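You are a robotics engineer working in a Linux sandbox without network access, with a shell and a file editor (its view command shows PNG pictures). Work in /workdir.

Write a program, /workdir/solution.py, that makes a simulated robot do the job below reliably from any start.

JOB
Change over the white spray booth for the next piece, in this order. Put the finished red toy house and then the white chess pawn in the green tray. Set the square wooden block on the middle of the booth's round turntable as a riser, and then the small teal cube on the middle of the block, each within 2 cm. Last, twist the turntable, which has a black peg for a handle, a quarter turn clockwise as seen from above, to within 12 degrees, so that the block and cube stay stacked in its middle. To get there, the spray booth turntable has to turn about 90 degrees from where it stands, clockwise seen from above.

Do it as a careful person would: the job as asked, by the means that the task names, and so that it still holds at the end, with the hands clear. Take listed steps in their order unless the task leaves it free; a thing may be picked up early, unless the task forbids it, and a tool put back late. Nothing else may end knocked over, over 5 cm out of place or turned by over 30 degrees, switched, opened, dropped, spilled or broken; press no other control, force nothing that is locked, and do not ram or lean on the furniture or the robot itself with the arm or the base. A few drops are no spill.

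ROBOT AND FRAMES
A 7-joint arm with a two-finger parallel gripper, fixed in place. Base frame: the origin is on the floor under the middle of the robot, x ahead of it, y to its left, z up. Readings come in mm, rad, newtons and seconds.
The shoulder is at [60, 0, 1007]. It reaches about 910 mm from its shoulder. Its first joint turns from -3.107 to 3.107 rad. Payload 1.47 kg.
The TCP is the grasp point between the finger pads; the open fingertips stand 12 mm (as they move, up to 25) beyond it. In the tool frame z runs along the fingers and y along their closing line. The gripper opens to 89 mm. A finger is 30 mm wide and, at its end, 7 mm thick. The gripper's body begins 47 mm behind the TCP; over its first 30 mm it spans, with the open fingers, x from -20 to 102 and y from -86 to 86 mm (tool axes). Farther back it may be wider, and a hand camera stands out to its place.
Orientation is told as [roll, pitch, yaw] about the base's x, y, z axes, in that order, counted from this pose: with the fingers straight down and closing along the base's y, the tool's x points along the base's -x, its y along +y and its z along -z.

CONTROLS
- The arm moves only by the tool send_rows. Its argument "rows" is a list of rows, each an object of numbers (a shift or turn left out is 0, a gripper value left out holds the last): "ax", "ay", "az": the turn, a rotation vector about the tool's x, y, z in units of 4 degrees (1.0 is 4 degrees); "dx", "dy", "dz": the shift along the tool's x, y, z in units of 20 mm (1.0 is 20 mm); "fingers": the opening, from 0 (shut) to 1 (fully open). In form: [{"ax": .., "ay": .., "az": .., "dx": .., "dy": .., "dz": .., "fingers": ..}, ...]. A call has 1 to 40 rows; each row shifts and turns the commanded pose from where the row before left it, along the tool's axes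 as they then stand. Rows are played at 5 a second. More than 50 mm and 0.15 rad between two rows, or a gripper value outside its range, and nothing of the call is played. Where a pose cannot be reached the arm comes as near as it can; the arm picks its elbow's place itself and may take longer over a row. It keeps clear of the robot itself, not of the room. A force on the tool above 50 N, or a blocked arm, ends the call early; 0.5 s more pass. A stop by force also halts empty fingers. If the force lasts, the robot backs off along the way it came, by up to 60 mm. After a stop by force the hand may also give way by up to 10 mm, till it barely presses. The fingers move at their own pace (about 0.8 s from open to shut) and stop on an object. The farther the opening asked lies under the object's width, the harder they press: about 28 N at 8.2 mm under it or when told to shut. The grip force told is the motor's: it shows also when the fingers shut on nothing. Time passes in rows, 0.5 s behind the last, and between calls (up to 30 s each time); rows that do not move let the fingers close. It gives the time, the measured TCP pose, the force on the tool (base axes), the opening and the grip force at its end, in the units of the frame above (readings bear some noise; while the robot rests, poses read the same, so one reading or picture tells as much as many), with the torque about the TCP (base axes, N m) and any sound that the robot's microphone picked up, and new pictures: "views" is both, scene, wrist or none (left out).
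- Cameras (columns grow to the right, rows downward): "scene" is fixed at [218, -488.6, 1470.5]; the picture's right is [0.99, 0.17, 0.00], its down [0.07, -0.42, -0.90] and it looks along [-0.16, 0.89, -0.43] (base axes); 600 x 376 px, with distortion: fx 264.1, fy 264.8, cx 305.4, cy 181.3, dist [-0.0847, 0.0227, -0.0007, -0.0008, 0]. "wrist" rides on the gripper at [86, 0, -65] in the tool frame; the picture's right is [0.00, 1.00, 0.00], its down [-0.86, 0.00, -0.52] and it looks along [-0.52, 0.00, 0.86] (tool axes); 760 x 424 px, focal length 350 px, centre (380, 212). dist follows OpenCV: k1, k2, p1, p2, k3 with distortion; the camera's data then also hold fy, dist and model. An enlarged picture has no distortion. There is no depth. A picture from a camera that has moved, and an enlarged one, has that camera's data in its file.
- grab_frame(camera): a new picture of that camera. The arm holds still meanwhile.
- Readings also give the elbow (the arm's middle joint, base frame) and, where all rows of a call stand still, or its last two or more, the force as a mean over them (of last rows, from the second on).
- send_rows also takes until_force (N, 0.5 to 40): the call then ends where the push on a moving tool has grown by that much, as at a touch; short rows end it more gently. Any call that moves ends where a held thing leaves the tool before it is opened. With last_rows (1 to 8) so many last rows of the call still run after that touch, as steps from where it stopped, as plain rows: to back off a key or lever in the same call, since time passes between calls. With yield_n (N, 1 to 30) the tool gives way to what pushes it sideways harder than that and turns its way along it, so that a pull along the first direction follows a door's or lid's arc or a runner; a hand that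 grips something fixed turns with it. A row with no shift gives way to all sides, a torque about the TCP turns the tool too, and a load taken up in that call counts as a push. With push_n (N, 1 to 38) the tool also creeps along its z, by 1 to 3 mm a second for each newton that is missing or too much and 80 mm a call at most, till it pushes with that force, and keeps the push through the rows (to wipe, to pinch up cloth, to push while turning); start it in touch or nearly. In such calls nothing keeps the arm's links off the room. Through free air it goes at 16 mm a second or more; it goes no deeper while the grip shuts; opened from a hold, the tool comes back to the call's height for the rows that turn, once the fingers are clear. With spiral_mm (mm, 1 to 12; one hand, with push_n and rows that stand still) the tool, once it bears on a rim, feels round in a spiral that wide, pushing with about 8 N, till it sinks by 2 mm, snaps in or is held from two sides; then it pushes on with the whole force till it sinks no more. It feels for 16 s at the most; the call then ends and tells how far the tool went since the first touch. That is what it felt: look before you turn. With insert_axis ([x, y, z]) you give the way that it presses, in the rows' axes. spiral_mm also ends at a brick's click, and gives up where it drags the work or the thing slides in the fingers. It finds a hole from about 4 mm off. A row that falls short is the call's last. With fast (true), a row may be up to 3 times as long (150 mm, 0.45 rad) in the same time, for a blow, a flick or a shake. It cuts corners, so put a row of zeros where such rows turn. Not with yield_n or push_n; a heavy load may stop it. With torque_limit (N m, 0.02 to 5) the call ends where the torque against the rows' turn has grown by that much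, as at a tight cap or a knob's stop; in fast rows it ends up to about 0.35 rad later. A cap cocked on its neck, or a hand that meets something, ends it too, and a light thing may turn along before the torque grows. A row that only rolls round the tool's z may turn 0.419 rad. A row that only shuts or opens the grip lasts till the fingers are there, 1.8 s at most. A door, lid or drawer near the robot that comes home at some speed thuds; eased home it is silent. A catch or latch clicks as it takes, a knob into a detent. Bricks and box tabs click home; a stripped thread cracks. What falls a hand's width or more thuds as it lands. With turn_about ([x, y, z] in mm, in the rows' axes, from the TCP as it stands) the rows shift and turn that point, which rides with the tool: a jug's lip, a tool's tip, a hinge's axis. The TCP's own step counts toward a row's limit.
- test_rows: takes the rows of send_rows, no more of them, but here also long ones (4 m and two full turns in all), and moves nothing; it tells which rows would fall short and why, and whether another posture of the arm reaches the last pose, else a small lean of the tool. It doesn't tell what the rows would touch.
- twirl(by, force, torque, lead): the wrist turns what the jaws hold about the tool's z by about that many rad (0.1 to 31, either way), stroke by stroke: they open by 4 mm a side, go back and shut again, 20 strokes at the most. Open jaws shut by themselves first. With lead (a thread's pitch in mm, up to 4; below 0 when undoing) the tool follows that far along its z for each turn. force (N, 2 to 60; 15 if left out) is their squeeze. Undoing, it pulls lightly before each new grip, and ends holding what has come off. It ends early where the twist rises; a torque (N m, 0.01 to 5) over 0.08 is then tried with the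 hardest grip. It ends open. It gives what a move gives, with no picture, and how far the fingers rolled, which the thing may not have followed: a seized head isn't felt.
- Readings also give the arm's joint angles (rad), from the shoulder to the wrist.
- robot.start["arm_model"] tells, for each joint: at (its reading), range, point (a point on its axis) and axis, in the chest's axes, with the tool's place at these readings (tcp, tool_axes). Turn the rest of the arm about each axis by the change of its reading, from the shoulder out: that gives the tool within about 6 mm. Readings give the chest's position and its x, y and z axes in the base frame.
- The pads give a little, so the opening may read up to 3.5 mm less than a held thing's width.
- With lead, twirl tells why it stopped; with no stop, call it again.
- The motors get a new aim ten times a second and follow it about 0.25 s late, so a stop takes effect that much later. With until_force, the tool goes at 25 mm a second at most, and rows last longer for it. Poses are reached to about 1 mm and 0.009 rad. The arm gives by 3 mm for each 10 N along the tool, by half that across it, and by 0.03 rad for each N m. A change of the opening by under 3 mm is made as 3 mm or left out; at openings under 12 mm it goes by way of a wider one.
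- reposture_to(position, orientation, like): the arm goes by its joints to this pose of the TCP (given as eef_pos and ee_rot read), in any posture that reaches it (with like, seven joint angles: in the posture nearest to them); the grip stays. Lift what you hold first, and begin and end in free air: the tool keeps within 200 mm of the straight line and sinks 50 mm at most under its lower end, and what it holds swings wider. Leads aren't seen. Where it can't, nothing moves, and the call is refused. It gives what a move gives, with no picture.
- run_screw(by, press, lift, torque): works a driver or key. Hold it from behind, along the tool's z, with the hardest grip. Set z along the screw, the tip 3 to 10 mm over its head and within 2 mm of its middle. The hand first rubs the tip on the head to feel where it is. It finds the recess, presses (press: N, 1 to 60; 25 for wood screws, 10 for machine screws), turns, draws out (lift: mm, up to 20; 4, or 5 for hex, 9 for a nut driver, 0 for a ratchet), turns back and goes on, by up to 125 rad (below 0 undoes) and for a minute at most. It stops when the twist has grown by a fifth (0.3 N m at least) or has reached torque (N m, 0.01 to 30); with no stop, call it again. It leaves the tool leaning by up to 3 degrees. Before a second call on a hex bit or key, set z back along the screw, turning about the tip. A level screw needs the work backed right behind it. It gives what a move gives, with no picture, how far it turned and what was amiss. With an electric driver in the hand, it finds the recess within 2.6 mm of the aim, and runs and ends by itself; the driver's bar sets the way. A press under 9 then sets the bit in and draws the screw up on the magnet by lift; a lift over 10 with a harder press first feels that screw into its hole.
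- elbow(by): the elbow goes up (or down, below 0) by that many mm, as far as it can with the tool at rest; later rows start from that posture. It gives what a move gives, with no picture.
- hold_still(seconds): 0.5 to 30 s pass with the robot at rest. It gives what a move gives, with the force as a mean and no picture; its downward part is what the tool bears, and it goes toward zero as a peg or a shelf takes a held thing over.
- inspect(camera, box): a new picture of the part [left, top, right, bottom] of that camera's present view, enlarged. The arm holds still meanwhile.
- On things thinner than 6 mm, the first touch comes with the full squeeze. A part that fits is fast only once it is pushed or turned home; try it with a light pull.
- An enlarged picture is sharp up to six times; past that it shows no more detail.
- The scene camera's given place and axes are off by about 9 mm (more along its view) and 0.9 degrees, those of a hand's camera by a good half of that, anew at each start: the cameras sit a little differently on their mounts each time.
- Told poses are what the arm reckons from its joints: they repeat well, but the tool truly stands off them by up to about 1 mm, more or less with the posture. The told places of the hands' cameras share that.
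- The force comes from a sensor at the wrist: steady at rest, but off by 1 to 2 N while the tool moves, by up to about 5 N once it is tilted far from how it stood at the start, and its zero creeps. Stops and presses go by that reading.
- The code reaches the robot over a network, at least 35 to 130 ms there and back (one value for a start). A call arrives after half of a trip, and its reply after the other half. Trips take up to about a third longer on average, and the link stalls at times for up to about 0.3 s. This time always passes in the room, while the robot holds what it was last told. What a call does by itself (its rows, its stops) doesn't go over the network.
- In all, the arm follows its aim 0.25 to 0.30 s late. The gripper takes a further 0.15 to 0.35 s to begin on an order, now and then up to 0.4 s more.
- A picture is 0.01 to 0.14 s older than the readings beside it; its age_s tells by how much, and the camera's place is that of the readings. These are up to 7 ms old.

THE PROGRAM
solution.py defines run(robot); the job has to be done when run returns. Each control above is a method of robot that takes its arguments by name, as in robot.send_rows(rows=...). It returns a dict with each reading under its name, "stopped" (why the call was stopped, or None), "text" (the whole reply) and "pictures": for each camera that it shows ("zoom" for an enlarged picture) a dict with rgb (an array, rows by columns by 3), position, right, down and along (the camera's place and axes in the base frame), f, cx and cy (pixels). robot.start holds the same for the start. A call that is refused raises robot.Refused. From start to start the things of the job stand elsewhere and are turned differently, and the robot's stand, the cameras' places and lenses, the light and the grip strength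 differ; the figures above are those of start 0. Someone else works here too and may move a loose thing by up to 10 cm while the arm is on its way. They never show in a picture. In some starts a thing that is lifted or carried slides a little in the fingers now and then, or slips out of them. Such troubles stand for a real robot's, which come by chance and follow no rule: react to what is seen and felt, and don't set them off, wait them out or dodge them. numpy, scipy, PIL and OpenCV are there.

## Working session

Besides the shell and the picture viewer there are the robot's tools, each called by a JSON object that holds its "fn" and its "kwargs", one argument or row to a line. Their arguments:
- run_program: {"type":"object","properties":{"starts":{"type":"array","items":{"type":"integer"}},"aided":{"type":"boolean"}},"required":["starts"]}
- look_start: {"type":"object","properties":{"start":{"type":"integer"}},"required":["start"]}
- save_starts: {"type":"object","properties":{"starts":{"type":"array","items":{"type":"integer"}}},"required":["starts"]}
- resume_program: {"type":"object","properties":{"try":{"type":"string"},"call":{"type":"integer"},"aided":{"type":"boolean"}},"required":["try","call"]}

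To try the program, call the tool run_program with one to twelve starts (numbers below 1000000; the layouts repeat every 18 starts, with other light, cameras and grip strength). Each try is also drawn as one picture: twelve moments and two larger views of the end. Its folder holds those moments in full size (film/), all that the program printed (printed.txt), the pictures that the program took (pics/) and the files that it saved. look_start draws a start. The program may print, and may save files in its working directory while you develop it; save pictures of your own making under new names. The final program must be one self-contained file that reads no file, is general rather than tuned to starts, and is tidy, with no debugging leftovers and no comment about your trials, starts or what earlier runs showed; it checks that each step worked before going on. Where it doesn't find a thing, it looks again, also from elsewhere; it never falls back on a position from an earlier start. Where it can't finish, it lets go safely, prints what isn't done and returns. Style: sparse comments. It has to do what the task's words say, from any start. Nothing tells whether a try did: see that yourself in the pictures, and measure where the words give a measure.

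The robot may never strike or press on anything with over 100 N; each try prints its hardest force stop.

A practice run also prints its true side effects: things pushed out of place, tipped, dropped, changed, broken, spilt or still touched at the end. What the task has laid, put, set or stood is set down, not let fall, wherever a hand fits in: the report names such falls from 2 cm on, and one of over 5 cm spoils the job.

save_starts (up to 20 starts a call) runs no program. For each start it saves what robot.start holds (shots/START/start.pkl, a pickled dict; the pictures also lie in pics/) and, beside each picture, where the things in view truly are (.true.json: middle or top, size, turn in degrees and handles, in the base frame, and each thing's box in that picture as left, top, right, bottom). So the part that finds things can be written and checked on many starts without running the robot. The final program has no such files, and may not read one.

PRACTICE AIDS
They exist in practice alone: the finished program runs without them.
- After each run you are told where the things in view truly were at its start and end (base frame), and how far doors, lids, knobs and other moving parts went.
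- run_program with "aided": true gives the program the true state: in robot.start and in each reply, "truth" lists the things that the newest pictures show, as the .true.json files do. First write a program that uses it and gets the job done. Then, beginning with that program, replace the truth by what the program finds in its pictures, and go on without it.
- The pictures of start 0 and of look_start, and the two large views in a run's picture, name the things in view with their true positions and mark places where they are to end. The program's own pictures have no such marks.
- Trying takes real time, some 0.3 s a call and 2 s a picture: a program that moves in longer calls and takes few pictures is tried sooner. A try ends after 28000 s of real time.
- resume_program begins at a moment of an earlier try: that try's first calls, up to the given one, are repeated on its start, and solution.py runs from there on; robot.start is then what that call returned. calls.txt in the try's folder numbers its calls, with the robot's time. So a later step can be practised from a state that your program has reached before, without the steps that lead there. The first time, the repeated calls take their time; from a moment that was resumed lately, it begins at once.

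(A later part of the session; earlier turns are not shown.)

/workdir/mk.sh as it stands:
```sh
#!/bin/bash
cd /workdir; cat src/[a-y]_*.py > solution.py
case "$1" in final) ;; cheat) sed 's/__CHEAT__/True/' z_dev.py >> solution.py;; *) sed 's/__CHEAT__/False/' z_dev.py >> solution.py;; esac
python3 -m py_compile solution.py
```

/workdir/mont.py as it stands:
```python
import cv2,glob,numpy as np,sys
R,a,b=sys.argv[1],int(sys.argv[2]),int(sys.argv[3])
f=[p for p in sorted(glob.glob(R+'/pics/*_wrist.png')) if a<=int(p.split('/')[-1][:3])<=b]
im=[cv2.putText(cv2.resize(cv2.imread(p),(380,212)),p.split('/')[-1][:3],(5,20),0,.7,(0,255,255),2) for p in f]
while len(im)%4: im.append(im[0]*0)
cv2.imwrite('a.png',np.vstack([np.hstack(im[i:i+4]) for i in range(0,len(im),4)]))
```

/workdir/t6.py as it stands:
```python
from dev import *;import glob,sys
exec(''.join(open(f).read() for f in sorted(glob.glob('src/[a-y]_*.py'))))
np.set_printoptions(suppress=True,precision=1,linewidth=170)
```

```bash
cd /workdir && cat src/f_job.py
```

```text
# ---------------------------------------------------------------- acting

class Setback(Exception):
    """A step did not work this time; the job looks again and has another go."""


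class Blocked(Setback):
    pass


class Hand:
    """The robot's calls, and what they last told. Moves return False if they fell short."""

    def __init__(self, robot):
        self.robot, self.arm, self.grip = robot, ArmModel(robot.start), None
        self.note(robot.start)
        picture = robot.start["pictures"]["wrist"]
        self.camera = ((picture["position"] - self.position) @ self.axes,
                       np.array([picture[key] for key in ("right", "down", "along")]) @ self.axes)

    def note(self, reply):
        self.position, self.joints = np.array(reply["eef_pos"]), np.array(reply["joint angles"])
        self.axes = Rotation.from_euler("xyz", reply["ee_rot"]).as_matrix() @ FINGERS_DOWN
        self.width, self.stopped = reply["gripper_width"], reply.get("stopped")
        about = self.arm.radial(self.position) - self.joints[4] - self.joints[6]
        heading = about + wrap(bearing(self.axes[:, 1]) + np.pi / 2 - about)
        self.pose = np.r_[self.position, heading, np.arctan2(self.axes[2, 0], -self.axes[2, 2])]
        return not self.stopped and not self.dropped()

    def dropped(self):
        return bool(self.grip) and (self.width < 0.3 * self.grip.width
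                                    or "left the tool" in (self.stopped or ""))

    def load(self):
        return self.grip.load() if self.grip else None

    def parts(self):
        return [part @ self.axes.T + self.position
                for part in finger_parts(self.width) + knuckle_parts(self.width)]

    def send(self, places, axes, **limits):
        rows = []
        for start, end, old, new in zip([self.position, *places], places, [self.axes, *axes], axes):
            shift = (end - start) @ old / 20
            turn = Rotation.from_matrix(old.T @ new).as_rotvec() / (4 * DEG)
            values = map(float, [*shift, *turn])
            rows.append(dict(zip(("dx", "dy", "dz", "ax", "ay", "az"), values)))
        return all(self.note(self.robot.send_rows(rows=rows[first:first + 40], **limits))
                   for first in range(0, len(rows), 40))

    def follow(self, corners, step, **limits):
        """Moves the tool through the poses in straight lines."""
        return self.send(*frames(between(np.vstack([self.pose, corners]), step)), **limits)

    def hop(self, posture):
        """Moves the joints evenly to a posture, which leaves the elbow no choice."""
        (place,), (axes,) = self.arm.forward(posture[None])[:2]
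        orientation = Rotation.from_matrix(axes @ FINGERS_DOWN).as_euler("xyz")
        try:
            return self.note(self.robot.reposture_to(
                position=place.tolist(), orientation=orientation.tolist(), like=posture.tolist()))
        except self.robot.Refused:
            self.stopped = None
            return False

    def carry(self, poses):
        """Moves gently through the poses, setting the elbow right whenever it has drifted."""
        postures, first = self.arm.solve(poses)[0], 0
        for last, posture in enumerate(postures, 1):
            if last < len(poses) and np.abs(posture - postures[first]).max() < 0.4:
                continue
            if not self.send(*frames(poses[first:last])):
                return False
            planned, actual = self.arm.balls(np.array([posture, self.joints]))
            if np.linalg.norm(planned - actual, axis=1).max() > 25 and not self.hop(posture):
                return False
            first = last
        return True

    def fingers(self, opening):
        if abs(opening - self.width) > 3:
            self.note(self.robot.send_rows(rows=[{"fingers": min(opening / OPEN, 1.0)}]))

    def picture(self):
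        self.note(self.robot.hold_still(seconds=0.5))
        return self.robot.grab_frame(camera="wrist")["pictures"]["wrist"]


class Job:
    STEPS = {HOUSE: "put the house in the tray", PAWN: "put the pawn in the tray",
             BLOCK: "set the block on the turntable", CUBE: "set the cube on the block",
             PEG: "turn the turntable"}
    BASES = {HOUSE: TRAY, PAWN: TRAY, BLOCK: TABLE, CUBE: BLOCK, PEG: TABLE}
    # Places (u, v) from which, taken together, the whole work area is seen.
    STATIONS = ((0, 0), (-230, 170), (-150, 390), (-230, -170), (-230, 0), (60, 150), (60, -150),
                (-230, -350), (-10, 400))

    def __init__(self, robot):
        self.hand = Hand(robot)
        self.scene = self.planner = self.goal_angle = None
        self.tolerance, self.giving_up = 12.0, False
        self.cast = colour_cast(View(robot.start["pictures"]["wrist"]))
        self.shift, self.shift_confidence, self.centres = np.zeros(3), 0.55, []
        self.lost = {TABLE, PEG, TRAY, BLOCK, CUBE, HOUSE, PAWN}
        self.seen = set()      # in the last picture
        self.checked = set()   # seen since the hand last touched anything
        self.tumbled = set()   # may lie on a side
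        self.fallen = set()    # dropped and not set down since

    # Moving

    def go(self, goal):
        hand, planner = self.hand, self.planner
        for breadth in (1, 2, 3):
            if hand.grip:
                way = planner.haul(hand.pose, goal, hand.grip, breadth)
                arrived = way is not None and hand.carry(way)
            else:
                way = planner.route(hand.pose, hand.joints, goal, hand.width, breadth)
                arrived = way is not None and all(map(hand.hop, way))
            self.check_hold()
            if arrived:
                return
            if way is not None and hand.stopped:
                break
        planner.shunned.append(goal)
        raise Blocked("the way was not free")

    def rise(self):
        """Goes up to hovering height, if the hand is below it."""
        hand = self.hand
        below = np.nan_to_num(self.scene.support(CUBE, hand.position[None])[0], nan=BENCH_Z)
        missing = min(below + 40 + HOVER - hand.position[2], HOVER)
        if missing > 5:
            hand.follow([self.planner.above(hand.pose, missing)], 10)

    def check_hold(self):
        hand = self.hand
        if not hand.dropped():
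            return
        thing, hand.grip = hand.grip.thing_at(hand.pose), None
        self.rise()
        hand.fingers(OPEN)
        height = self.scene.support(thing.kind, thing.position[None])[0]
        thing.position[2] = np.nan_to_num(height, nan=BENCH_Z)
        self.scene.things[thing.kind] = thing
        for state in (self.lost, self.tumbled, self.fallen):
            state.add(thing.kind)
        self.checked.clear()
        raise Setback(f"the {thing.kind.name} slipped out")

    # Looking

    def view(self, picture):
        hand = self.hand
        if not hand.grip and self.shift_confidence < 0.85:
            shift, confidence = camera_shift(View(picture), hand.position, hand.axes, hand.width)
            if confidence > self.shift_confidence:
                if np.linalg.norm(shift - self.shift) > 2:
                    self.centres.clear()
                self.shift, self.shift_confidence = shift, confidence
        view = View(picture, hand.axes @ self.shift, self.cast)
        view.hide(hand.parts(), 6 if self.shift_confidence > 0.7 else 25)
        if hand.grip:
            view.hide([hand.grip.in_tool(part) @ hand.axes.T + hand.position
                       for part in hand.grip.thing.parts()], 18)
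        return view

    def match(self, view, kind, centre, radius, least):
        """The best match near a place, of those that are good enough and well in view."""
        rests = kind.rests if kind in self.tumbled else kind.rests[:1]
        found = search(view, kind, rests, self.scene.support, disc(centre, radius))
        least, in_view = {TRAY: (0.7 * least, 0.6), TABLE: (least, 0.65)}.get(kind, (least, 0.85))
        good = (thing for thing in found if thing.score > least and thing.share > in_view)
        return next(good, None)

    def sight(self, view, kind, least):
        """A thing as this picture shows it, or None: where it was, or else where it has gone."""
        old = self.scene.things.get(kind)
        if kind in self.lost:
            return self.match(view, kind, self.scene.centre(), 620, least)
        if old is None:
            return None
        same = refine(view, old, (10, 6, 4, 2, 2))
        if same.score < 0.75 or kind in self.tumbled:
            better = self.match(view, kind, old.position, 130, least)
            if better and better.score > same.score - 0.02:
                return better
        if same.score < 0.5:
            return None
        return same if same.share > (0.55 if kind is TRAY else 0.85) else old

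    def observe(self, least=0.7):
        """Takes a picture and brings the scene up to date with it."""
        picture, scene = self.hand.picture(), self.scene
        self.check_hold()
        view, self.seen = self.view(picture), set()
        if len(self.centres) < 3 and not self.hand.grip:
            table = self.match(view, TABLE, scene.centre(), 10 + 2 * scene.doubt, least)
            if table:
                self.centres.append(table.position)
                table.position = np.median(self.centres, 0)
                scene.booth, scene.doubt = Booth(*table.position[:2], scene.booth.angle), 0.0
                scene.things[TABLE] = table
                self.lost.discard(TABLE)
        for kind in () if TABLE in self.lost else (PEG, TRAY, BLOCK, CUBE, HOUSE, PAWN):
            thing = self.sight(view, kind, least)
            if thing:
                scene.things[kind] = thing
                self.seen.add(kind)
        self.lost -= self.seen
        self.checked |= self.seen
        view.cache.clear()
        return view

    def look_at(self, point, distance, used, least):
        hand = self.hand
        for pose in self.planner.viewpoints(point, distance, hand.camera, hand.pose, hand.width,
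                                            hand.load(), used):
            used.append(pose)
            with suppress(Blocked):
                self.go(pose)
                return self.observe(least)
        return None

    def find(self, kind):
        """Looks where the thing was, then from other sides, then everywhere, until it is seen."""
        self.seen.discard(kind)
        old, used = self.scene.things[kind].middle(), []
        stations = sorted((self.scene.booth.base(u, v, BENCH_Z + 20) for u, v in self.STATIONS),
                          key=lambda point: np.linalg.norm(point - old))
        looks = [(old, 230), (old, 300)] + [(point, 300) for point in stations]
        for count, (least, (point, distance)) in enumerate(itertools.product((0.7, 0.58), looks)):
            self.look_at(point, distance, used, least)
            if kind in self.seen:
                return self.scene.things[kind]
            self.tumbled.add(kind)
            if count:
                self.lost.add(kind)
        raise Failed(f"the {kind.name} was not found")

    def first_views(self):
        """The first pictures: the hand turns on the spot until they show the booth."""
        hand = self.hand
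        views = [self.view(hand.robot.start["pictures"]["wrist"])]
        way = np.sign(hand.arm.radial(hand.pose) - hand.pose[3])
        while find_booth(views) is None:
            if len(views) > 5 or not hand.follow([hand.pose + [0, 0, 0, way * 40 * DEG, 0]], 25):
                raise Failed("the booth was not found")
            views.append(self.view(hand.picture()))
        return views

    def survey(self):
        views, used = self.first_views(), []
        booth = find_booth(views)
        self.scene = scene = Scene(booth)
        self.planner = Planner(self.hand.arm, scene)
        for least, (u, v) in itertools.product((0.7, 0.58), self.STATIONS):
            view = self.look_at(scene.booth.base(u, v, BENCH_Z + 20), 310, used, least)
            views += [view] if view else []
            booth = find_booth(views) or booth
            known = booth if TABLE in self.lost else scene.booth
            scene.booth = Booth(known.x, known.y, booth.angle)
            if not self.lost:
                self.find(PEG)
                self.goal_angle = self.peg_angle() - np.pi / 2
                return
        raise Failed("not found: " + ", ".join(sorted(kind.name for kind in self.lost)))

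    # Judging

    def peg_angle(self):
        return bearing(self.scene.things[PEG].position - self.scene.centre())

    def stands_on(self, kind, base):
        things = self.scene.things
        if kind not in things or base not in things:
            return False
        position, under = things[kind].position, things[base]
        if base is TRAY:
            return under.covers(position, 8) and position[2] < BENCH_Z + 15
        return under.covers(position) and abs(position[2] - under.top()) < 5

    def done(self, kind):
        base = self.BASES[kind]
        if self.goal_angle is None or {kind, base} & self.lost or kind in self.fallen:
            return False
        if kind is PEG:
            return abs(wrap(self.peg_angle() - self.goal_angle)) < 5 * DEG
        if base is TRAY or not self.stands_on(kind, base):
            return self.stands_on(kind, base)
        thing = self.scene.things[kind]
        miss = np.linalg.norm((thing.position - self.scene.things[base].position)[:2])
        return thing.rest is kind.rests[0] and miss < self.tolerance

    def undone(self):
        return [kind for kind in self.STEPS if not self.done(kind)]

    def destination(self, kind):
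        """What a thing is to be set on now, and the spots (x, y, z, cost) for it."""
        booth, base = self.scene.booth, self.BASES[kind]
        if self.giving_up or kind is not self.undone()[0]:
            spots = booth.base(*cuboid((-225, -195), np.arange(-160, 170, 40), [BENCH_Z]).T)
            crowding = sum(np.exp(-np.sum((spots - thing.position) ** 2, 1) / 110 ** 2)
                           for thing in self.scene.things.values() if thing.kind is not kind)
            distance = np.linalg.norm(spots - self.hand.position, axis=1)
            return None, np.c_[spots, distance / 300 + 3 * crowding]
        under = self.scene.things[base]
        if base is not TRAY:
            return base, np.r_[under.position[:2], under.top(), 0][None]
        x, y, _ = grid = cuboid(np.arange(-60, 61, 20), (-22, 0, 22), [TRAY_FLOOR]).T
        spots = grid.T @ spin(under.yaw).T + under.position
        u, v, _ = booth.local(spots).T
        overhang = ramp(np.maximum(BENCH_U - u, v - BENCH_V), -50, -10)
        return base, np.c_[spots, 3 * overhang + ((np.abs(x) - 35) / 80) ** 2 + (y / 60) ** 2]

    # Handling

    def moved_since(self, before):
        return max(np.linalg.norm(self.scene.things[kind].position - thing.position)
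                   for kind, thing in before.items())

    def aim(self, kind, choose):
        """Hovers over a thing, and returns the grip for it as a last picture shows it."""
        things = self.scene.things
        for _ in range(4):
            grip, before = choose(things[kind]), dict(things)
            if grip is None:
                self.fallen.discard(kind)
                self.find(kind)
                raise Setback(f"no room to take the {kind.name}")
            self.go(self.planner.above(grip.pose))
            self.observe()
            if kind not in self.seen:
                self.find(kind)
                continue
            thing, old = things[kind], grip.thing
            turn = wrap(thing.yaw - old.yaw, thing.rest.period) if thing.rest.period else 0
            if thing.rest is kind.rests[0]:
                turn = wrap(turn, np.pi)
            if self.moved_since(before) < 9 and abs(turn) < 10 * DEG and thing.rest is old.rest:
                grip.thing, grip.pose = thing, turned(grip.pose, old.position, turn)
                grip.pose[:3] += thing.position - old.position
                return grip
        raise Setback(f"the {kind.name} was not seen well")

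    def take(self, kind, choose):
        """Goes down on a thing and shuts the fingers on it."""
        hand, grip = self.hand, self.aim(kind, choose)
        hand.fingers(grip.opening)
        self.checked.clear()
        if hand.follow([raised(grip.pose, 45), grip.pose], 5, until_force=7):
            hand.fingers(0)
            leeway = 14 if kind in self.tumbled else 6
            if hand.width > 10 and abs(hand.width - grip.width) < leeway:
                grip.width = hand.width
                return grip
            hand.fingers(grip.opening)
        else:
            self.planner.shunned.append(self.planner.above(grip.pose))
        self.withdraw()
        self.find(kind)
        raise Setback(f"the {kind.name} was missed")

    def withdraw(self):
        if self.hand.follow([self.planner.above(self.hand.pose)], 10):
            self.hand.fingers(OPEN)
        self.observe()

    def pick(self, kind):
        planner, spots = self.planner, self.destination(kind)[1]
        self.hand.grip = self.take(kind, lambda thing: planner.best_grip(thing, spots))
        del self.scene.things[kind]

    def set_down(self, pose):
        """From above the pose, lowers the held thing until it touches, and lets go."""
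        hand, grip, hover = self.hand, self.hand.grip, self.hand.pose
        self.checked.clear()
        if hand.follow([raised(pose, 16)], 4, until_force=5):
            hand.follow([raised(pose, -14)], 1.2, until_force=4)
        self.check_hold()
        # An early touch is put down to the thing's sagging only when it comes again.
        plausible, grip.sag = max(22, grip.sag + 4), hand.position[2] - pose[2]
        if not hand.stopped or grip.sag > plausible:
            self.planner.shunned.append(self.planner.above(pose))
            hand.follow([hover], 10)
            self.check_hold()
            return False
        hand.grip = None
        self.scene.things[grip.thing.kind] = grip.thing_at(pose)
        self.fallen.discard(grip.thing.kind)
        hand.fingers(grip.width + RELEASE)
        self.withdraw()
        return True

    def confirm(self, base, pose):
        """Makes sure, looking past the held thing, that what it is to stand on has not moved."""
        before, lookout = dict(self.scene.things), self.planner.above(pose)
        if base is BLOCK:
            lookout = pose - np.r_[85 * spin(pose[3])[:, 0], 0, 0]
        self.go(lookout)
        self.observe()
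        if base not in self.seen:
            self.find(base)
        if self.moved_since(before) > 8:
            raise Setback("things have moved")

    def place(self):
        """Carries the held thing to its place, sets it down and sees where it stands."""
        hand, kind = self.hand, self.hand.grip.thing.kind
        base, spots = self.destination(kind)
        pose = self.planner.placing(hand.grip, spots)[1]
        if pose is not None:
            if base in (TRAY, BLOCK):
                self.confirm(base, pose)
            approach = self.planner.above(pose, HOVER if base is TRAY else hand.grip.clearance())
            if span(hand.pose, approach) > 10:
                self.go(approach)
            if self.set_down(pose):
                if kind not in self.seen:
                    self.find(kind)
                return
        if base in (TRAY, BLOCK):
            self.find(base)
        raise Setback(f"no place to set the {kind.name} down")

    def next_stroke(self):
        """A long turn is made in two strokes, for the wrist's sake."""
        angle = wrap(self.goal_angle - self.peg_angle())
        return angle if abs(angle) < 60 * DEG else angle / 2

    def turn_table(self):
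        hand = self.hand
        grip = self.take(PEG, lambda peg: self.planner.stroke(peg, self.next_stroke()))
        angle, peg, start = self.next_stroke(), grip.thing.position, hand.pose
        centre = peg - PEG_ORBIT * unit(peg - self.scene.centre())
        angles = np.linspace(0, angle, int(abs(angle) / (2.5 * DEG)) + 2)[1:]
        hand.follow([turned(start, centre, a) for a in angles], 20)
        angle = wrap(hand.pose[3] - start[3])
        for thing in self.scene.things.values():
            if thing.position[2] > TABLE_Z - 1:
                thing.position = spin(angle) @ (thing.position - centre) + centre
                thing.yaw += angle
        # From here on only a real fault is worth taking the stack apart again.
        self.tolerance = 17.0
        hand.fingers(grip.opening)
        self.withdraw()
        if PEG not in self.seen:
            self.find(PEG)

    def first_to_move(self, undone):
        """The thing that is due, or else one that has to be set aside before it can be taken."""
        due, things = undone[0], self.scene.things
        if due is BLOCK and self.stands_on(CUBE, BLOCK):
            return CUBE
        near = [kind for kind in undone[1:] if kind is not PEG
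                and np.linalg.norm(things[kind].position - things[due].position) < 100]
        return near[0] if near and not self.planner.grips(things[due]) else due

    def advance(self):
        """Does the next thing that is due; True once all is seen to be done."""
        undone = self.undone()
        doubtful = [kind for kind in (PEG, BLOCK, CUBE, TRAY, HOUSE, PAWN)
                    if kind in self.lost or not (undone or kind in self.checked)]
        if doubtful:
            self.find(doubtful[0])
        elif self.hand.grip:
            self.place()
        elif not undone:
            return True
        elif undone[0] is PEG:
            self.turn_table()
        else:
            self.pick(self.first_to_move(undone))
        return False

    def work(self):
        self.survey()
        setbacks = 0
        for _ in range(60):
            try:
                if self.advance():
                    return
            except Setback as setback:
                setbacks += 1
                if setbacks > 12:
                    raise Failed(setback) from None
        raise Failed("the things did not stay in place")

    def let_go(self):
        """Sets a held thing down on the bench, or failing that straight below the hand."""
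        hand, self.giving_up = self.hand, True
        for attempt in range(3):
            with suppress(Setback, Failed, hand.robot.Refused):
                if hand.grip and attempt < 2:
                    self.place()
                elif hand.grip:
                    thing = hand.grip.thing_at(hand.pose)
                    floor = self.scene.support(thing.kind, thing.position[None])[0]
                    if np.isfinite(floor):
                        self.set_down(raised(hand.pose, floor - thing.position[2]))


def run(robot):
    job = Job(robot)
    try:
        job.work()
    except (Failed, robot.Refused) as failure:
        job.let_go()
        print(f"Stopped: {failure}.")
        print("Not done: " + "; ".join(Job.STEPS[kind] for kind in job.undone()) + ".")
```

View /workdir/runs/053_start407/film.png

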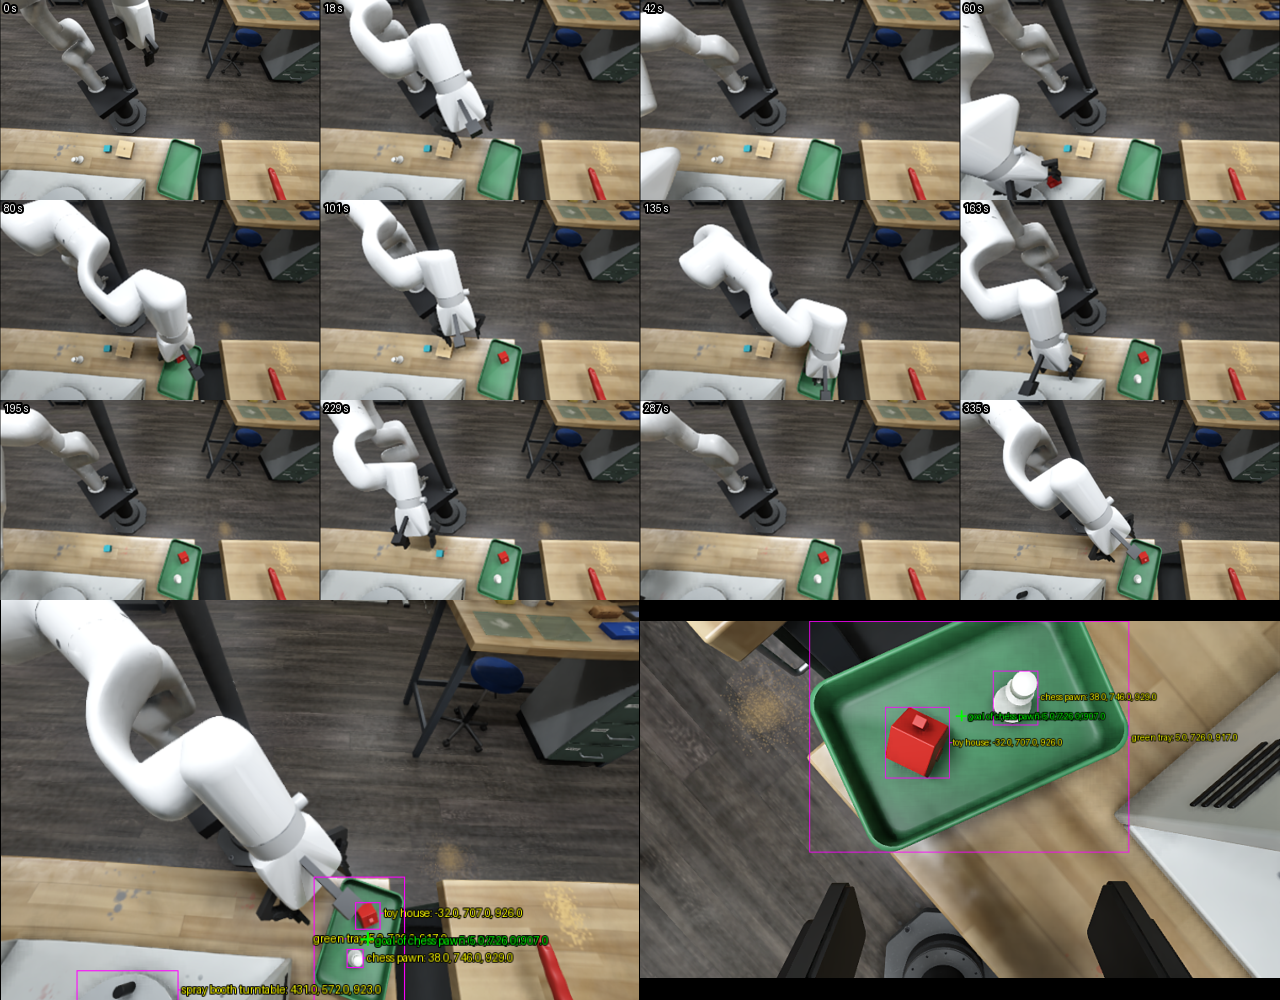

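```bash
cd /workdir && python3 mont.py runs/053_start407 140 180 && cp a.png b.png && python3 mont.py runs/053_start410 105 155; ls runs/053_start410 runs/053_start410/pics | head -60
```

```text
runs/053_start410:
calls.txt
film
film.png
pics
printed.txt
solution.py

runs/053_start410/pics:
000_scene.json
000_scene.png
000_wrist.json
000_wrist.png
006_wrist.json
006_wrist.png
010_wrist.json
010_wrist.png
016_wrist.json
016_wrist.png
022_wrist.json
022_wrist.png
028_wrist.json
028_wrist.png
050_wrist.json
050_wrist.png
059_wrist.json
059_wrist.png
065_wrist.json
065_wrist.png
081_wrist.json
081_wrist.png
089_wrist.json
089_wrist.png
095_wrist.json
095_wrist.png
105_wrist.json
105_wrist.png
109_wrist.json
109_wrist.png
122_wrist.json
122_wrist.png
125_wrist.json
125_wrist.png
137_wrist.json
137_wrist.png
143_wrist.json
143_wrist.png
154_wrist.json
154_wrist.png
158_wrist.json
158_wrist.png
171_wrist.json
171_wrist.png
180_wrist.json
180_wrist.png
183_wrist.json
183_wrist.png
194_wrist.json
194_wrist.png
199_wrist.json
```

View /workdir/b.png

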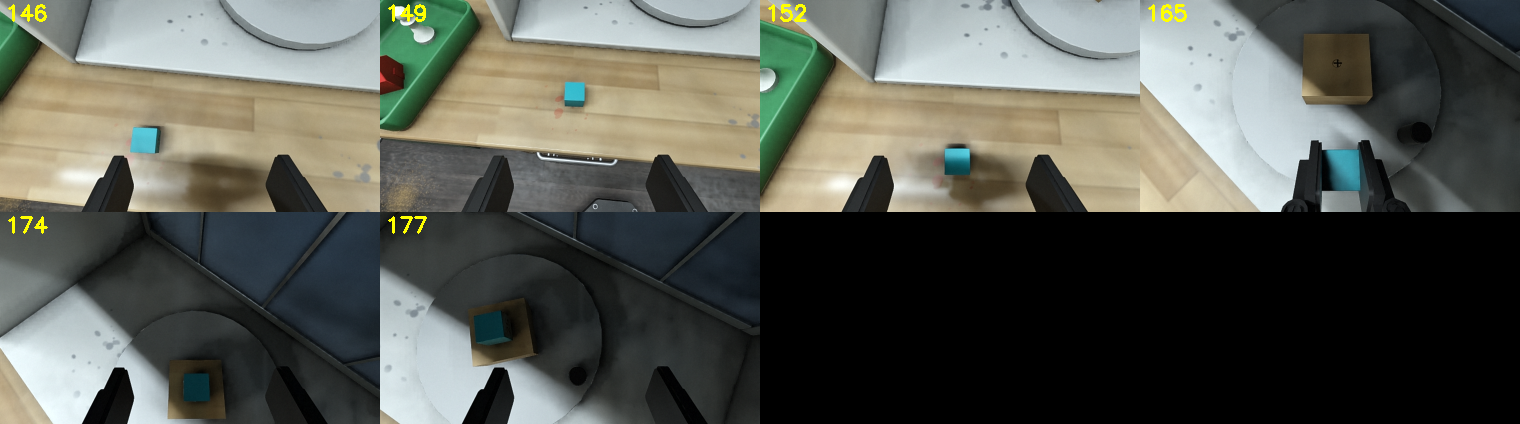

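View /workdir/a.png

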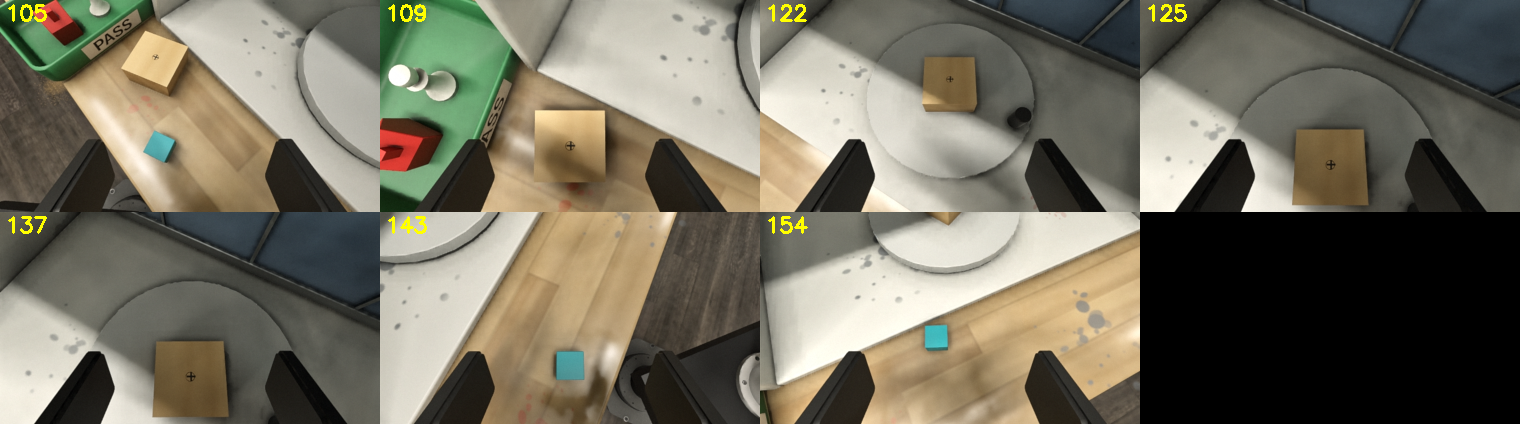

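```bash
cd /workdir && python3 mont.py runs/053_start407 178 260; cat z_dev.py; cat t21.py; ls runs | tail -80 | tr '\n' ' '; grep -l "slipped" runs/*/log.txt | wc -l; grep -H "cube slipped" runs/*/log.txt | cut -c1-160
```

```text
# ---- DEV
import time as _time, traceback as _tb
np.set_printoptions(suppress=True, precision=1, linewidth=200)
_NM = {'toy house': HOUSE, 'chess pawn': PAWN, 'wooden block': BLOCK, 'test cube': CUBE, 'green tray': TRAY}
_G = dict(truth={}, n=0, pics=0)
def _fp(p):
    b = _G['job'].scene.booth
    return f"{b.local(p[:3]).round()} h{np.degrees(p[3]-b.angle):.0f} t{np.degrees(p[4]):.0f}"
class _Robot:
    def __init__(s, r): s._r = r; s.start = r.start; s.Refused = r.Refused; s._t(r.start)
    def _t(s, rep):
        for t in rep.get('truth') or []: _G['truth'][t['name']] = t; _G['fresh'].add(t['name'])
    def __getattr__(s, k):
        f = getattr(s._r, k)
        def g(**a):
            _G['n'] += 1
            if _G['n'] > 600: raise RuntimeError('too many calls')
            cpu = _time.process_time()
            try: rep = f(**a)
            except s.Refused as e: print('!! REFUSED', k, e, np.round(a.get('like', []), 2).tolist()); raise
            if k == 'grab_frame': _G['fresh'] = set()
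            s._t(rep); think = cpu - _G.get('cpu', cpu); _G['cpu'] = _time.process_time(); rep['think'] = think
            if k == 'reposture_to' and not rep['stopped']:
                A = _G['job'].hand.arm; b = A.balls(np.array([a['like'], rep['joint angles']])); off = np.linalg.norm(b[0] - b[1], axis=1).max()
                extra = rep['t'] - _G['t'] - think - np.abs(np.array(rep['joint angles']) - _G['job'].hand.joints).max() / 0.92
                if off > 30 or extra > 2.6: print(f'!! HOP off {off:.0f} extra {extra:.1f}', np.round(a['like'], 2).tolist())
            _G['t'] = rep.get('t', _G.get('t', 0) + think + .15)
            _G['calls'].append((k, a, {x: y for x, y in rep.items() if x not in ('pictures', 'truth')}))
            if k == 'grab_frame' or k == 'inspect': _G['pics'] += 1
            if k == 'test_rows' and 'every row is in reach' not in rep['text']: print('   test_rows:', rep['text'][:300])
            if k in ('send_rows', 'reposture_to'):
                o = {x: y for x, y in a.items() if x == 'until_force'}
                print(f"   #{_G['n']} {k} n={len(a.get('rows', []))} {o} t={rep['t']} z={rep['eef_pos'][2]} w={rep['gripper_width']} F={rep['wrist_force']} q={np.round(rep['joint angles'], 2).tolist()}", (rep['stopped'] or '')[:60], *[('\n!! LEANT ' + l) for l in rep['text'].splitlines() if 'leant' in l])
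            return rep
        return g
def _wrap(cls, name, pre=None, post=None):
    f = getattr(cls, name)
    def g(self, *a, **k):
        if pre: pre(self, *a, **k)
        t = _time.process_time()
        try: r = f(self, *a, **k)
        except Setback as e:
            if not getattr(e, 'told', 0): print('!! SETBACK', name, e); e.told = 1
            raise
        if post: post(self, r, _time.process_time() - t, *a, **k)
        return r
    setattr(cls, name, g)
def _obs(j, r, dt, *a):
    T = _G['truth']; l = f"  pic{_G['pics']} {dt:.1f}s"
    for k in j.seen:
        if CHEAT: l += ' ' + k.name; continue
        t = j.scene.things[k]; l += f" | {k.name}{k.rests.index(t.rest) or ''} {t.score:.2f}{'' if t.share > .95 else f'/{t.share:.1f}'} {j.scene.booth.local(t.position).round().astype(int)}"
        tr = None
        for n, kk in _NM.items():
            if kk is k and n in T: tr = np.array(T[n]['centre'][:2]); yaw = T[n]['yaw']
        if 'spray booth turntable' in T:
            if k is TABLE: tr = np.array(T['spray booth turntable']['pivot'][:2])
            if k is PEG: tr = np.array(T['spray booth turntable']['handles'][0][:2])
        if tr is not None:
            l += f" e{j.scene.booth.local(np.r_[t.position[:2] - tr + [j.scene.booth.x, j.scene.booth.y], 0])[:2]}"
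            if t.rest.period: l += f" {np.degrees(wrap(t.yaw - yaw * DEG, min(np.pi, t.rest.period))):.0f}"
    print(l)
import pickle as _pk, copy as _cp
CHEAT = __CHEAT__
_real_picture = Hand.picture
def _picture(h):
    _G['fresh'] = set()
    pic = _real_picture(h); j = _G['job']
    ser = lambda t: (t.kind.name, t.kind.rests.index(t.rest), t.position.copy(), t.yaw)
    _G['data'].append(dict(n=_G['pics'], pic={k: v for k, v in pic.items() if k != 'rgb'}, position=h.position, axes=h.axes, width=h.width, pose=h.pose,
        held=h.grip and ser(h.grip.thing_at(h.pose)), truth=_cp.deepcopy(_G['truth']), fresh=set(_G['fresh']), booth=j.scene and (j.scene.booth.x, j.scene.booth.y, j.scene.booth.angle),
        things=j.scene and [ser(t) for t in j.scene.things.values()], lost=[k.name for k in j.lost], shifts=[j.shift]))
    return pic
Hand.picture = _picture
def _cheat(j, least=0):
    view = j.view(j.hand.picture()); T = _G['truth']; sc = j.scene; j.seen = set()
    if 'spray booth turntable' in T:
        t = T['spray booth turntable']; sc.booth = Booth(*t['pivot'][:2], sc.booth.angle); sc.doubt = 0.0
        sc.things[TABLE] = Thing(TABLE, TABLE.rests[0], np.array([*t['pivot'][:2], 920.]))
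        if 'spray booth turntable' in _G['fresh']:
            sc.things[PEG] = Thing(PEG, PEG.rests[0], np.array([*t['handles'][0][:2], 930.])); j.seen |= {TABLE, PEG}
    for n, k in _NM.items():
        if n in _G['fresh'] and not (j.hand.grip and j.hand.grip.thing.kind is k):
            t = T[n]; z = t['foot_top_z']
            if t.get('tilt', 0) > 8 and not (k is CUBE and abs(wrap(t['tilt'], 90)) < 8):
                print('!! TIPPED', t); j.tumbled.add(k); m = j.match(view, k, np.array(t['centre']), 16, 0.3)
                if m: sc.things[k] = m; j.seen.add(k)
                continue
            sc.things[k] = Thing(k, k.rests[0], np.array([*t['centre'][:2], z[0]], float), t['yaw'] * DEG); j.seen.add(k)
    j.lost -= j.seen; j.checked |= j.seen
    return view
if CHEAT: Job.observe = _cheat
_wrap(Job, 'observe', post=_obs)
_wrap(Job, 'go', pre=lambda j, g: print('  go', _fp(g)), post=lambda j, r, dt, g: dt > 2 and print(f'   planned {dt:.1f}s'))
for _n in ('pick', 'place', 'find'): _wrap(Job, _n, pre=lambda j, k=None, _n=_n: print(_n.upper(), (k or j.hand.grip.thing.kind).name))
_wrap(Job, 'turn_table', pre=lambda j: print('TURN', np.degrees(wrap(j.goal_angle - j.peg_angle()))))
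_wrap(Job, 'survey', post=lambda j, r, dt: print('SURVEY', j.scene.booth, np.degrees(j.scene.booth.angle), 'goal', np.degrees(j.goal_angle - j.scene.booth.angle), 'shift', round(j.shift_confidence, 2), j.shift))
_wrap(Job, '__init__', post=lambda j, r, dt, rob: _G.update(job=j))
_wrap(Planner, 'best_grip', post=lambda p, g, dt, *a: g and print(f'  grip {_fp(g.pose)} w{g.width} o{g.opening} cost {g.cost:.2f} {dt:.1f}s'))
_run = run
def run(robot):
    _G.update(truth={}, n=0, pics=0, t=0, cpu=_time.process_time(), fresh=set(), data=[], calls=[('start', {}, {x: y for x, y in robot.start.items() if x not in ('pictures', 'truth')})])
    import io, contextlib
    buf = io.StringIO()
    try:
        with contextlib.redirect_stdout(buf): _run(_Robot(robot))
    except Exception: buf.write(_tb.format_exc())
    _pk.dump(_G['data'], open('data.pkl', 'wb'))
    _pk.dump(_G['calls'], open('calls.pkl', 'wb'))
    open('log.txt', 'w').write(buf.getvalue())
    L = buf.getvalue().splitlines()
    print('; '.join([l[3:70].replace('SETBACK', '') for l in L if l.startswith(('!!', 'Not', 'Stopped', 'Traceback'))][:8]))
    print(f"calls {_G['n']} pics {_G['pics']} cpu {_time.process_time():.0f} mem {__import__('resource').getrusage(0).ru_maxrss >> 10}")
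exec(open('/workdir/t6.py').read())
R=sys.argv[1]
D=pickle.load(open(R+'/data.pkl','rb'));B=Booth(*D[-1]['booth']);last={}
for d in D:
    for n in d['fresh']:
        t=d['truth'][n]
        if n in ('wooden block','test cube','toy house','chess pawn'):
            s=f"{B.local(t['centre']).round()} yaw {t['yaw']} tilt {t.get('tilt')} z {t['foot_top_z']}"
            if last.get(n)!=s: print(d['n'],n,s);last[n]=s
print(D[-1]['truth']['wooden block'])
027_start22 027_start23 027_start24 027_start25 027_start26 028_start14 028_start17 028_start19 028_start21 028_start24 029_start27 029_start28 029_start30 029_start31 029_start33 029_start36 030_start100 030_start101 030_start102 030_start103 030_start104 030_start105 031_start106 031_start107 031_start108 031_start109 031_start110 031_start111 032_start110 033_start110 034_start110 035_start110 036_start110 037_start110 038_start110 039_start110 040_start0 040_start103 040_start110 040_start15 040_start22 041_start110 041_start112 041_start113 041_start114 041_start115 041_start22 042_start200 042_start201 042_start202 042_start203 042_start204 042_start205 046_start203 046_start313 046_start315 046_start322 046_start329 046_start330 047_start105 047_start313 047_start36 048_start109 048_start20 048_start313 049_start400 049_start401 049_start402 049_start403 049_start404 049_start405 050_start403 051_start403 052_start403 053_start406 053_start407 053_start408 053_start409 053_start410 053_start411 18
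runs/012_start0/log.txt:!! SETBACK go the cube slipped out
runs/025_start15/log.txt:!! SETBACK go the cube slipped out
runs/040_start110/log.txt:!! SETBACK go the cube slipped out
runs/047_start36/log.txt:!! SETBACK go the cube slipped out
```

View /workdir/a.png

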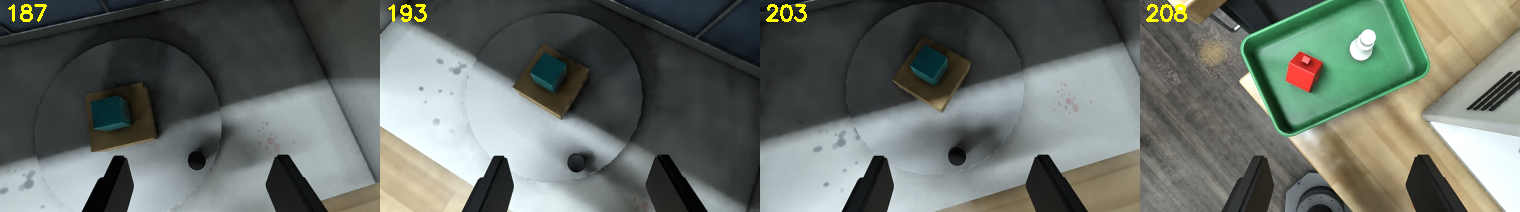

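```bash
cd /workdir && ./mk.sh && for r in 012_start0 025_start15 040_start110 047_start36; do echo == $r; grep -B8 -A6 "cube slipped" runs/$r/log.txt | cut -c1-230; python3 t21.py runs/$r | grep cube | tail -6; done
```

```text
== 012_start0
   #79 send_rows n=11 {'until_force': 7} t=129.0 z=930.6 w=50.7 F=[-0.2, 0.1, -1.1] q=[-1.54, 1.69, 1.78, 2.61, -0.68, 1.37, -1.1] 
   #80 send_rows n=1 {} t=131.0 z=930.7 w=24.8 F=[0.0, -0.4, -1.2] q=[-1.54, 1.7, 1.78, 2.61, -0.68, 1.37, -1.11] 
   #81 send_rows n=7 {} t=133.0 z=993.2 w=24.8 F=[-0.4, 0.0, -1.4] q=[-1.47, 1.66, 1.97, 2.54, -0.53, 1.42, -1.03] 
PLACE cube
FIND block
  go [-105.  -27. 1016.] h14 t40
   #83 send_rows n=18 {} t=134.7 z=999.2 w=0.0 F=[-0.6, -0.4, -1.0] q=[-1.5, 1.55, 1.96, 2.51, -0.64, 1.21, -0.84] stopped in row 6: the held thing left the tool; the commanded pose is now the measured one
   #84 send_rows n=1 {} t=136.6 z=999.3 w=88.7 F=[-0.5, -0.7, -1.1] q=[-1.5, 1.55, 1.96, 2.51, -0.64, 1.21, -0.84] 
!! SETBACK go the cube slipped out
  go [-115.  -30.  996.] h14 t50
   #86 send_rows n=9 {} t=139.1 z=996.6 w=88.7 F=[-1.0, -0.1, 0.0] q=[-1.48, 1.14, 1.77, 2.46, -1.05, 0.48, -0.12] 
  pic14 0.0s | block 0.00 [  0   0 930] e[0. 0.] 0 | peg 0.00 [ -1 -90 930] e[0. 0.] | tray 0.00 [-85 403 900] e[0. 0.] 0 | house 0.00 [-85 423 904] e[0. 0.] 0 | turntable 0.00 [  0   0 920] e[0. 0.] | cube 0.00 [-236  125  900] e
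!! SETBACK place the scene has changed
PICK cube
  grip [-240.  136.  930.] h-70 t55 w25 o51 cost 0.37 0.2s
1 test cube [-284.  137.  912.] yaw 125.0 tilt 0 z [900.0, 925.0]
14 test cube [-236.  125.  912.] yaw 155.0 tilt 0 z [900.0, 925.0]
16 test cube [ -89.   92. 1006.] yaw 180.0 tilt 5 z [992.0, 1019.0]
17 test cube [   1.    1. 1036.] yaw -180.0 tilt 0 z [1023.0, 1049.0]
18 test cube [  1.  -0. 972.] yaw 180.0 tilt 0 z [960.0, 985.0]
20 test cube [ -0.  -1. 972.] yaw 91.0 tilt 0 z [960.0, 985.0]
== 025_start15
PLACE cube
  go [  -9.   -2. 1054.] h15 t55
   #122 send_rows n=5 {} t=235.9 z=1004.2 w=24.9 F=[0.1, -0.8, 0.1] q=[1.18, -0.54, -0.14, 2.57, -0.89, 1.13, 1.79] 
   #123 reposture_to n=0 {} t=237.1 z=1004.9 w=24.9 F=[0.0, -0.7, -0.2] q=[0.91, -0.55, 0.09, 2.6, -0.78, 1.03, 1.7] 
   #124 send_rows n=6 {} t=239.0 z=1029.0 w=24.9 F=[-0.1, -0.4, -0.4] q=[0.83, -0.43, -0.08, 2.5, -0.94, 0.73, 1.44] 
   #125 send_rows n=4 {} t=240.4 z=1011.8 w=20.5 F=[0.0, -0.7, -0.1] q=[0.92, -0.43, -0.22, 2.49, -0.72, 0.7, 1.05] 
   #126 reposture_to n=0 {} t=241.1 z=1011.7 w=0.0 F=[-0.3, -0.7, -0.1] q=[0.92, -0.43, -0.22, 2.49, -0.72, 0.7, 1.05] the held thing left the tool; the commanded pose is now the 
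   #127 send_rows n=1 {} t=243.1 z=1011.7 w=88.9 F=[-0.2, -0.6, -0.2] q=[0.92, -0.43, -0.22, 2.49, -0.72, 0.7, 1.05] 
!! SETBACK go the cube slipped out
FIND cube
  go [-236.  114. 1020.] h-27 t40
   #128 reposture_to n=0 {} t=244.7 z=1019.6 w=88.9 F=[-0.1, -0.3, -0.1] q=[0.78, -1.0, 0.03, 2.9, -0.48, 0.67, 0.78] 
  pic18 1.5s | cube 0.96 [-230   77  900] e[ 60.1 -38.8] -24
PICK cube
  grip [-232.   67.  932.] h78 t45 w25 o51 cost 0.32 0.2s
1 test cube [-290.  116.  912.] yaw 57.0 tilt 0 z [900.0, 925.0]
24 test cube [ -1.   0. 972.] yaw -77.0 tilt 90 z [960.0, 985.0]
26 test cube [ -1.   0. 972.] yaw -121.0 tilt 90 z [960.0, 985.0]
== 040_start110
   #124 send_rows n=1 {} t=220.5 z=993.8 w=50.9 F=[-0.5, -0.4, 0.3] q=[1.05, 0.08, 0.01, 2.02, 0.87, 1.18, -1.94] 
   #125 send_rows n=15 {'until_force': 7} t=224.1 z=931.1 w=50.9 F=[-0.5, -0.2, 0.1] q=[1.04, 0.14, 0.03, 2.13, 0.95, 1.03, -2.05] 
   #126 send_rows n=1 {} t=226.1 z=931.1 w=24.7 F=[-0.7, -0.2, 0.1] q=[1.05, 0.14, 0.03, 2.13, 0.95, 1.03, -2.05] 
PLACE cube
  go [-70. -62. 992.] h41 t45
   #127 send_rows n=21 {} t=229.6 z=955.8 w=0.0 F=[-0.4, -0.2, 0.0] q=[0.96, 0.15, -0.02, 2.06, 1.01, 0.86, -1.82] stopped in row 13: the held thing left the tool; the command
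   #128 send_rows n=6 {} t=231.4 z=1008.2 w=0.0 F=[-0.9, -0.3, 0.1] q=[0.95, 0.08, -0.02, 2.02, 0.94, 0.93, -1.71] 
   #129 send_rows n=1 {} t=233.2 z=1007.7 w=88.9 F=[-0.4, -0.3, 0.1] q=[0.95, 0.08, -0.02, 2.02, 0.95, 0.93, -1.72] 
!! SETBACK go the cube slipped out
FIND cube
  go [-205.  -11. 1019.] h51 t50
   #130 reposture_to n=0 {} t=234.8 z=1018.7 w=88.9 F=[-0.3, -0.1, -0.3] q=[0.91, -0.32, -0.02, 2.46, 1.14, 0.64, -1.63] 
  pic22 1.2s | block 0.87 [  2   2 930] e[2.2 1.8] 0 | cube 0.97 [-180   91  900] e[0.8 0.7] -2
PICK cube
  grip [-190.   90.  932.] h6 t45 w25 o51 cost 0.34 0.2s
1 test cube [-243.  145.  912.] yaw 145.0 tilt 0 z [900.0, 925.0]
22 test cube [-181.   90.  912.] yaw -126.0 tilt 90 z [900.0, 925.0]
24 test cube [-64. -56. 972.] yaw -93.0 tilt 90 z [960.0, 985.0]
25 test cube [  1.  -1. 972.] yaw -93.0 tilt 90 z [960.0, 985.0]
27 test cube [  1.  -1. 972.] yaw -136.0 tilt 90 z [960.0, 985.0]
29 test cube [ -0.  -1. 972.] yaw 178.0 tilt 90 z [960.0, 985.0]
== 047_start36
   #105 send_rows n=14 {'until_force': 7} t=188.7 z=931.5 w=50.8 F=[-0.7, 0.8, 0.1] q=[0.15, -0.37, -0.01, 2.62, 0.69, 1.37, -2.35] 
   #106 send_rows n=1 {} t=190.1 z=931.4 w=24.9 F=[-0.6, 0.6, 0.4] q=[0.15, -0.37, -0.01, 2.62, 0.7, 1.37, -2.36] 
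PLACE cube
  go [-91. -24. 992.] h14 t45
   #107 send_rows n=13 {} t=193.9 z=965.2 w=24.9 F=[-0.7, 0.8, -0.3] q=[0.16, -0.25, 0.05, 2.46, 0.96, 1.06, -2.0] 
   #108 send_rows n=13 {} t=195.8 z=987.9 w=0.0 F=[-0.5, 0.8, -0.8] q=[0.15, -0.24, 0.09, 2.42, 1.05, 0.87, -1.79] stopped in row 7: the held thing left the tool; the commande
   #109 send_rows n=3 {} t=197.0 z=1008.3 w=0.0 F=[-0.8, 0.7, -0.4] q=[0.15, -0.28, 0.08, 2.4, 1.03, 0.9, -1.75] 
   #110 send_rows n=1 {} t=198.8 z=1008.0 w=88.7 F=[-0.8, 0.8, -0.2] q=[0.15, -0.28, 0.08, 2.41, 1.04, 0.9, -1.76] 
!! SETBACK go the cube slipped out
FIND cube
  go [-216.    8. 1020.] h15 t50
   #111 reposture_to n=0 {} t=200.2 z=1019.9 w=88.7 F=[-0.6, 1.0, 0.0] q=[0.11, -0.69, -0.0, 2.73, 1.03, 0.8, -1.58] 
  pic17 0.8s | peg 0.99 [ -2 -90 930] e[-0.2  2.4] | block 0.99 [  1  -1 930] e[1.1 0.7] -0 | cube 0.99 [-114   60  906] e[3.5 2.7] 0
PICK cube
  grip [-130.   54.  941.] h22 t60 w25 o33 cost 3.73 0.2s
1 test cube [-285.  135.  912.] yaw 125.0 tilt 0 z [900.0, 925.0]
17 test cube [-118.   57.  924.] yaw 67.0 tilt 0 z [912.0, 937.0]
19 test cube [-83. -21. 978.] yaw 60.0 tilt 0 z [966.0, 991.0]
20 test cube [ -0.   1. 972.] yaw 60.0 tilt 0 z [960.0, 985.0]
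22 test cube [  0.  -0. 972.] yaw 15.0 tilt 0 z [960.0, 985.0]
24 test cube [  1.  -2. 972.] yaw -30.0 tilt 0 z [960.0, 985.0]
```

{"fn": "run_program", "kwargs": {
  "starts": [410],
  "aided": true
}}

```text
start 410: the program ran to its end; ended at 247 s after 133 calls; force stops 0; side effects: none; picture: runs/054_start410/film.png
truly, at the start (base frame, mm): toy house middle [455.0, 452.0, 952.0], turned 3.0 degrees; green tray middle [101.0, 518.0, 917.0], turned 50.0 degrees; chess pawn middle [383.0, 237.0, 925.0], turned -128.0 degrees; wooden block middle [173.0, 411.0, 915.0], turned -128.0 degrees; spray booth turntable top top [502.0, 431.0, 930.0], turned -45.0 degrees; test cube middle [223.0, 358.0, 912.0], turned 17.0 degrees; spray booth turntable middle [503.0, 430.0, 923.0], turned to -0.0 degrees (shut 0.0, open 360.0); spray booth fan switch middle [533.0, 151.0, 1327.0], turned to -0.0 degrees (shut 0.0, open 50.0); primer sprayer trigger middle [609.0, 98.0, 1066.0], turned to -0.0 degrees (shut 0.0, open 20.0); primer sprayer middle [631.0, 76.0, 1006.0], turned -45.0 degrees
truly, at the end (base frame, mm): toy house middle [75.0, 484.0, 926.0], turned -45.0 degrees; green tray middle [101.0, 518.0, 917.0], turned 50.0 degrees; chess pawn middle [113.0, 533.0, 929.0], turned -113.0 degrees; wooden block middle [503.0, 434.0, 945.0], turned 74.0 degrees; spray booth turntable top top [502.0, 431.0, 930.0], turned -135.0 degrees; test cube middle [503.0, 434.0, 972.0], turned -105.0 degrees; spray booth turntable middle [501.0, 430.0, 923.0], turned to -89.7 degrees (shut 0.0, open 360.0); primed drawer middle [309.0, 450.0, 719.0], slid to 0.0 (shut 0.0, open 380.0)
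truly, parts that move: spray booth turntable turns from 0 (shut) to 360 (open) degrees: -0 at the start, -89.7 to 0.5 on the way, -89.7 at the end; spray booth fan switch turns from 0 (shut) to 50 (open) degrees: -0 at the start, -0 to -0 on the way, -0 at the end; primer sprayer trigger turns from 0 (shut) to 20 (open) degrees: -0 at the start, -0 to -0 on the way, -0 at the end; primed drawer slides from 0 (shut) to 380 (open) mm: 0 at the start, 0 to 0 on the way, 0 at the end; moulds drawer slides from 0 (shut) to 380 (open) mm: 0 at the start, 0 to 0 on the way, 0 at the end

calls 133 pics 19 cpu 32 mem 250
```

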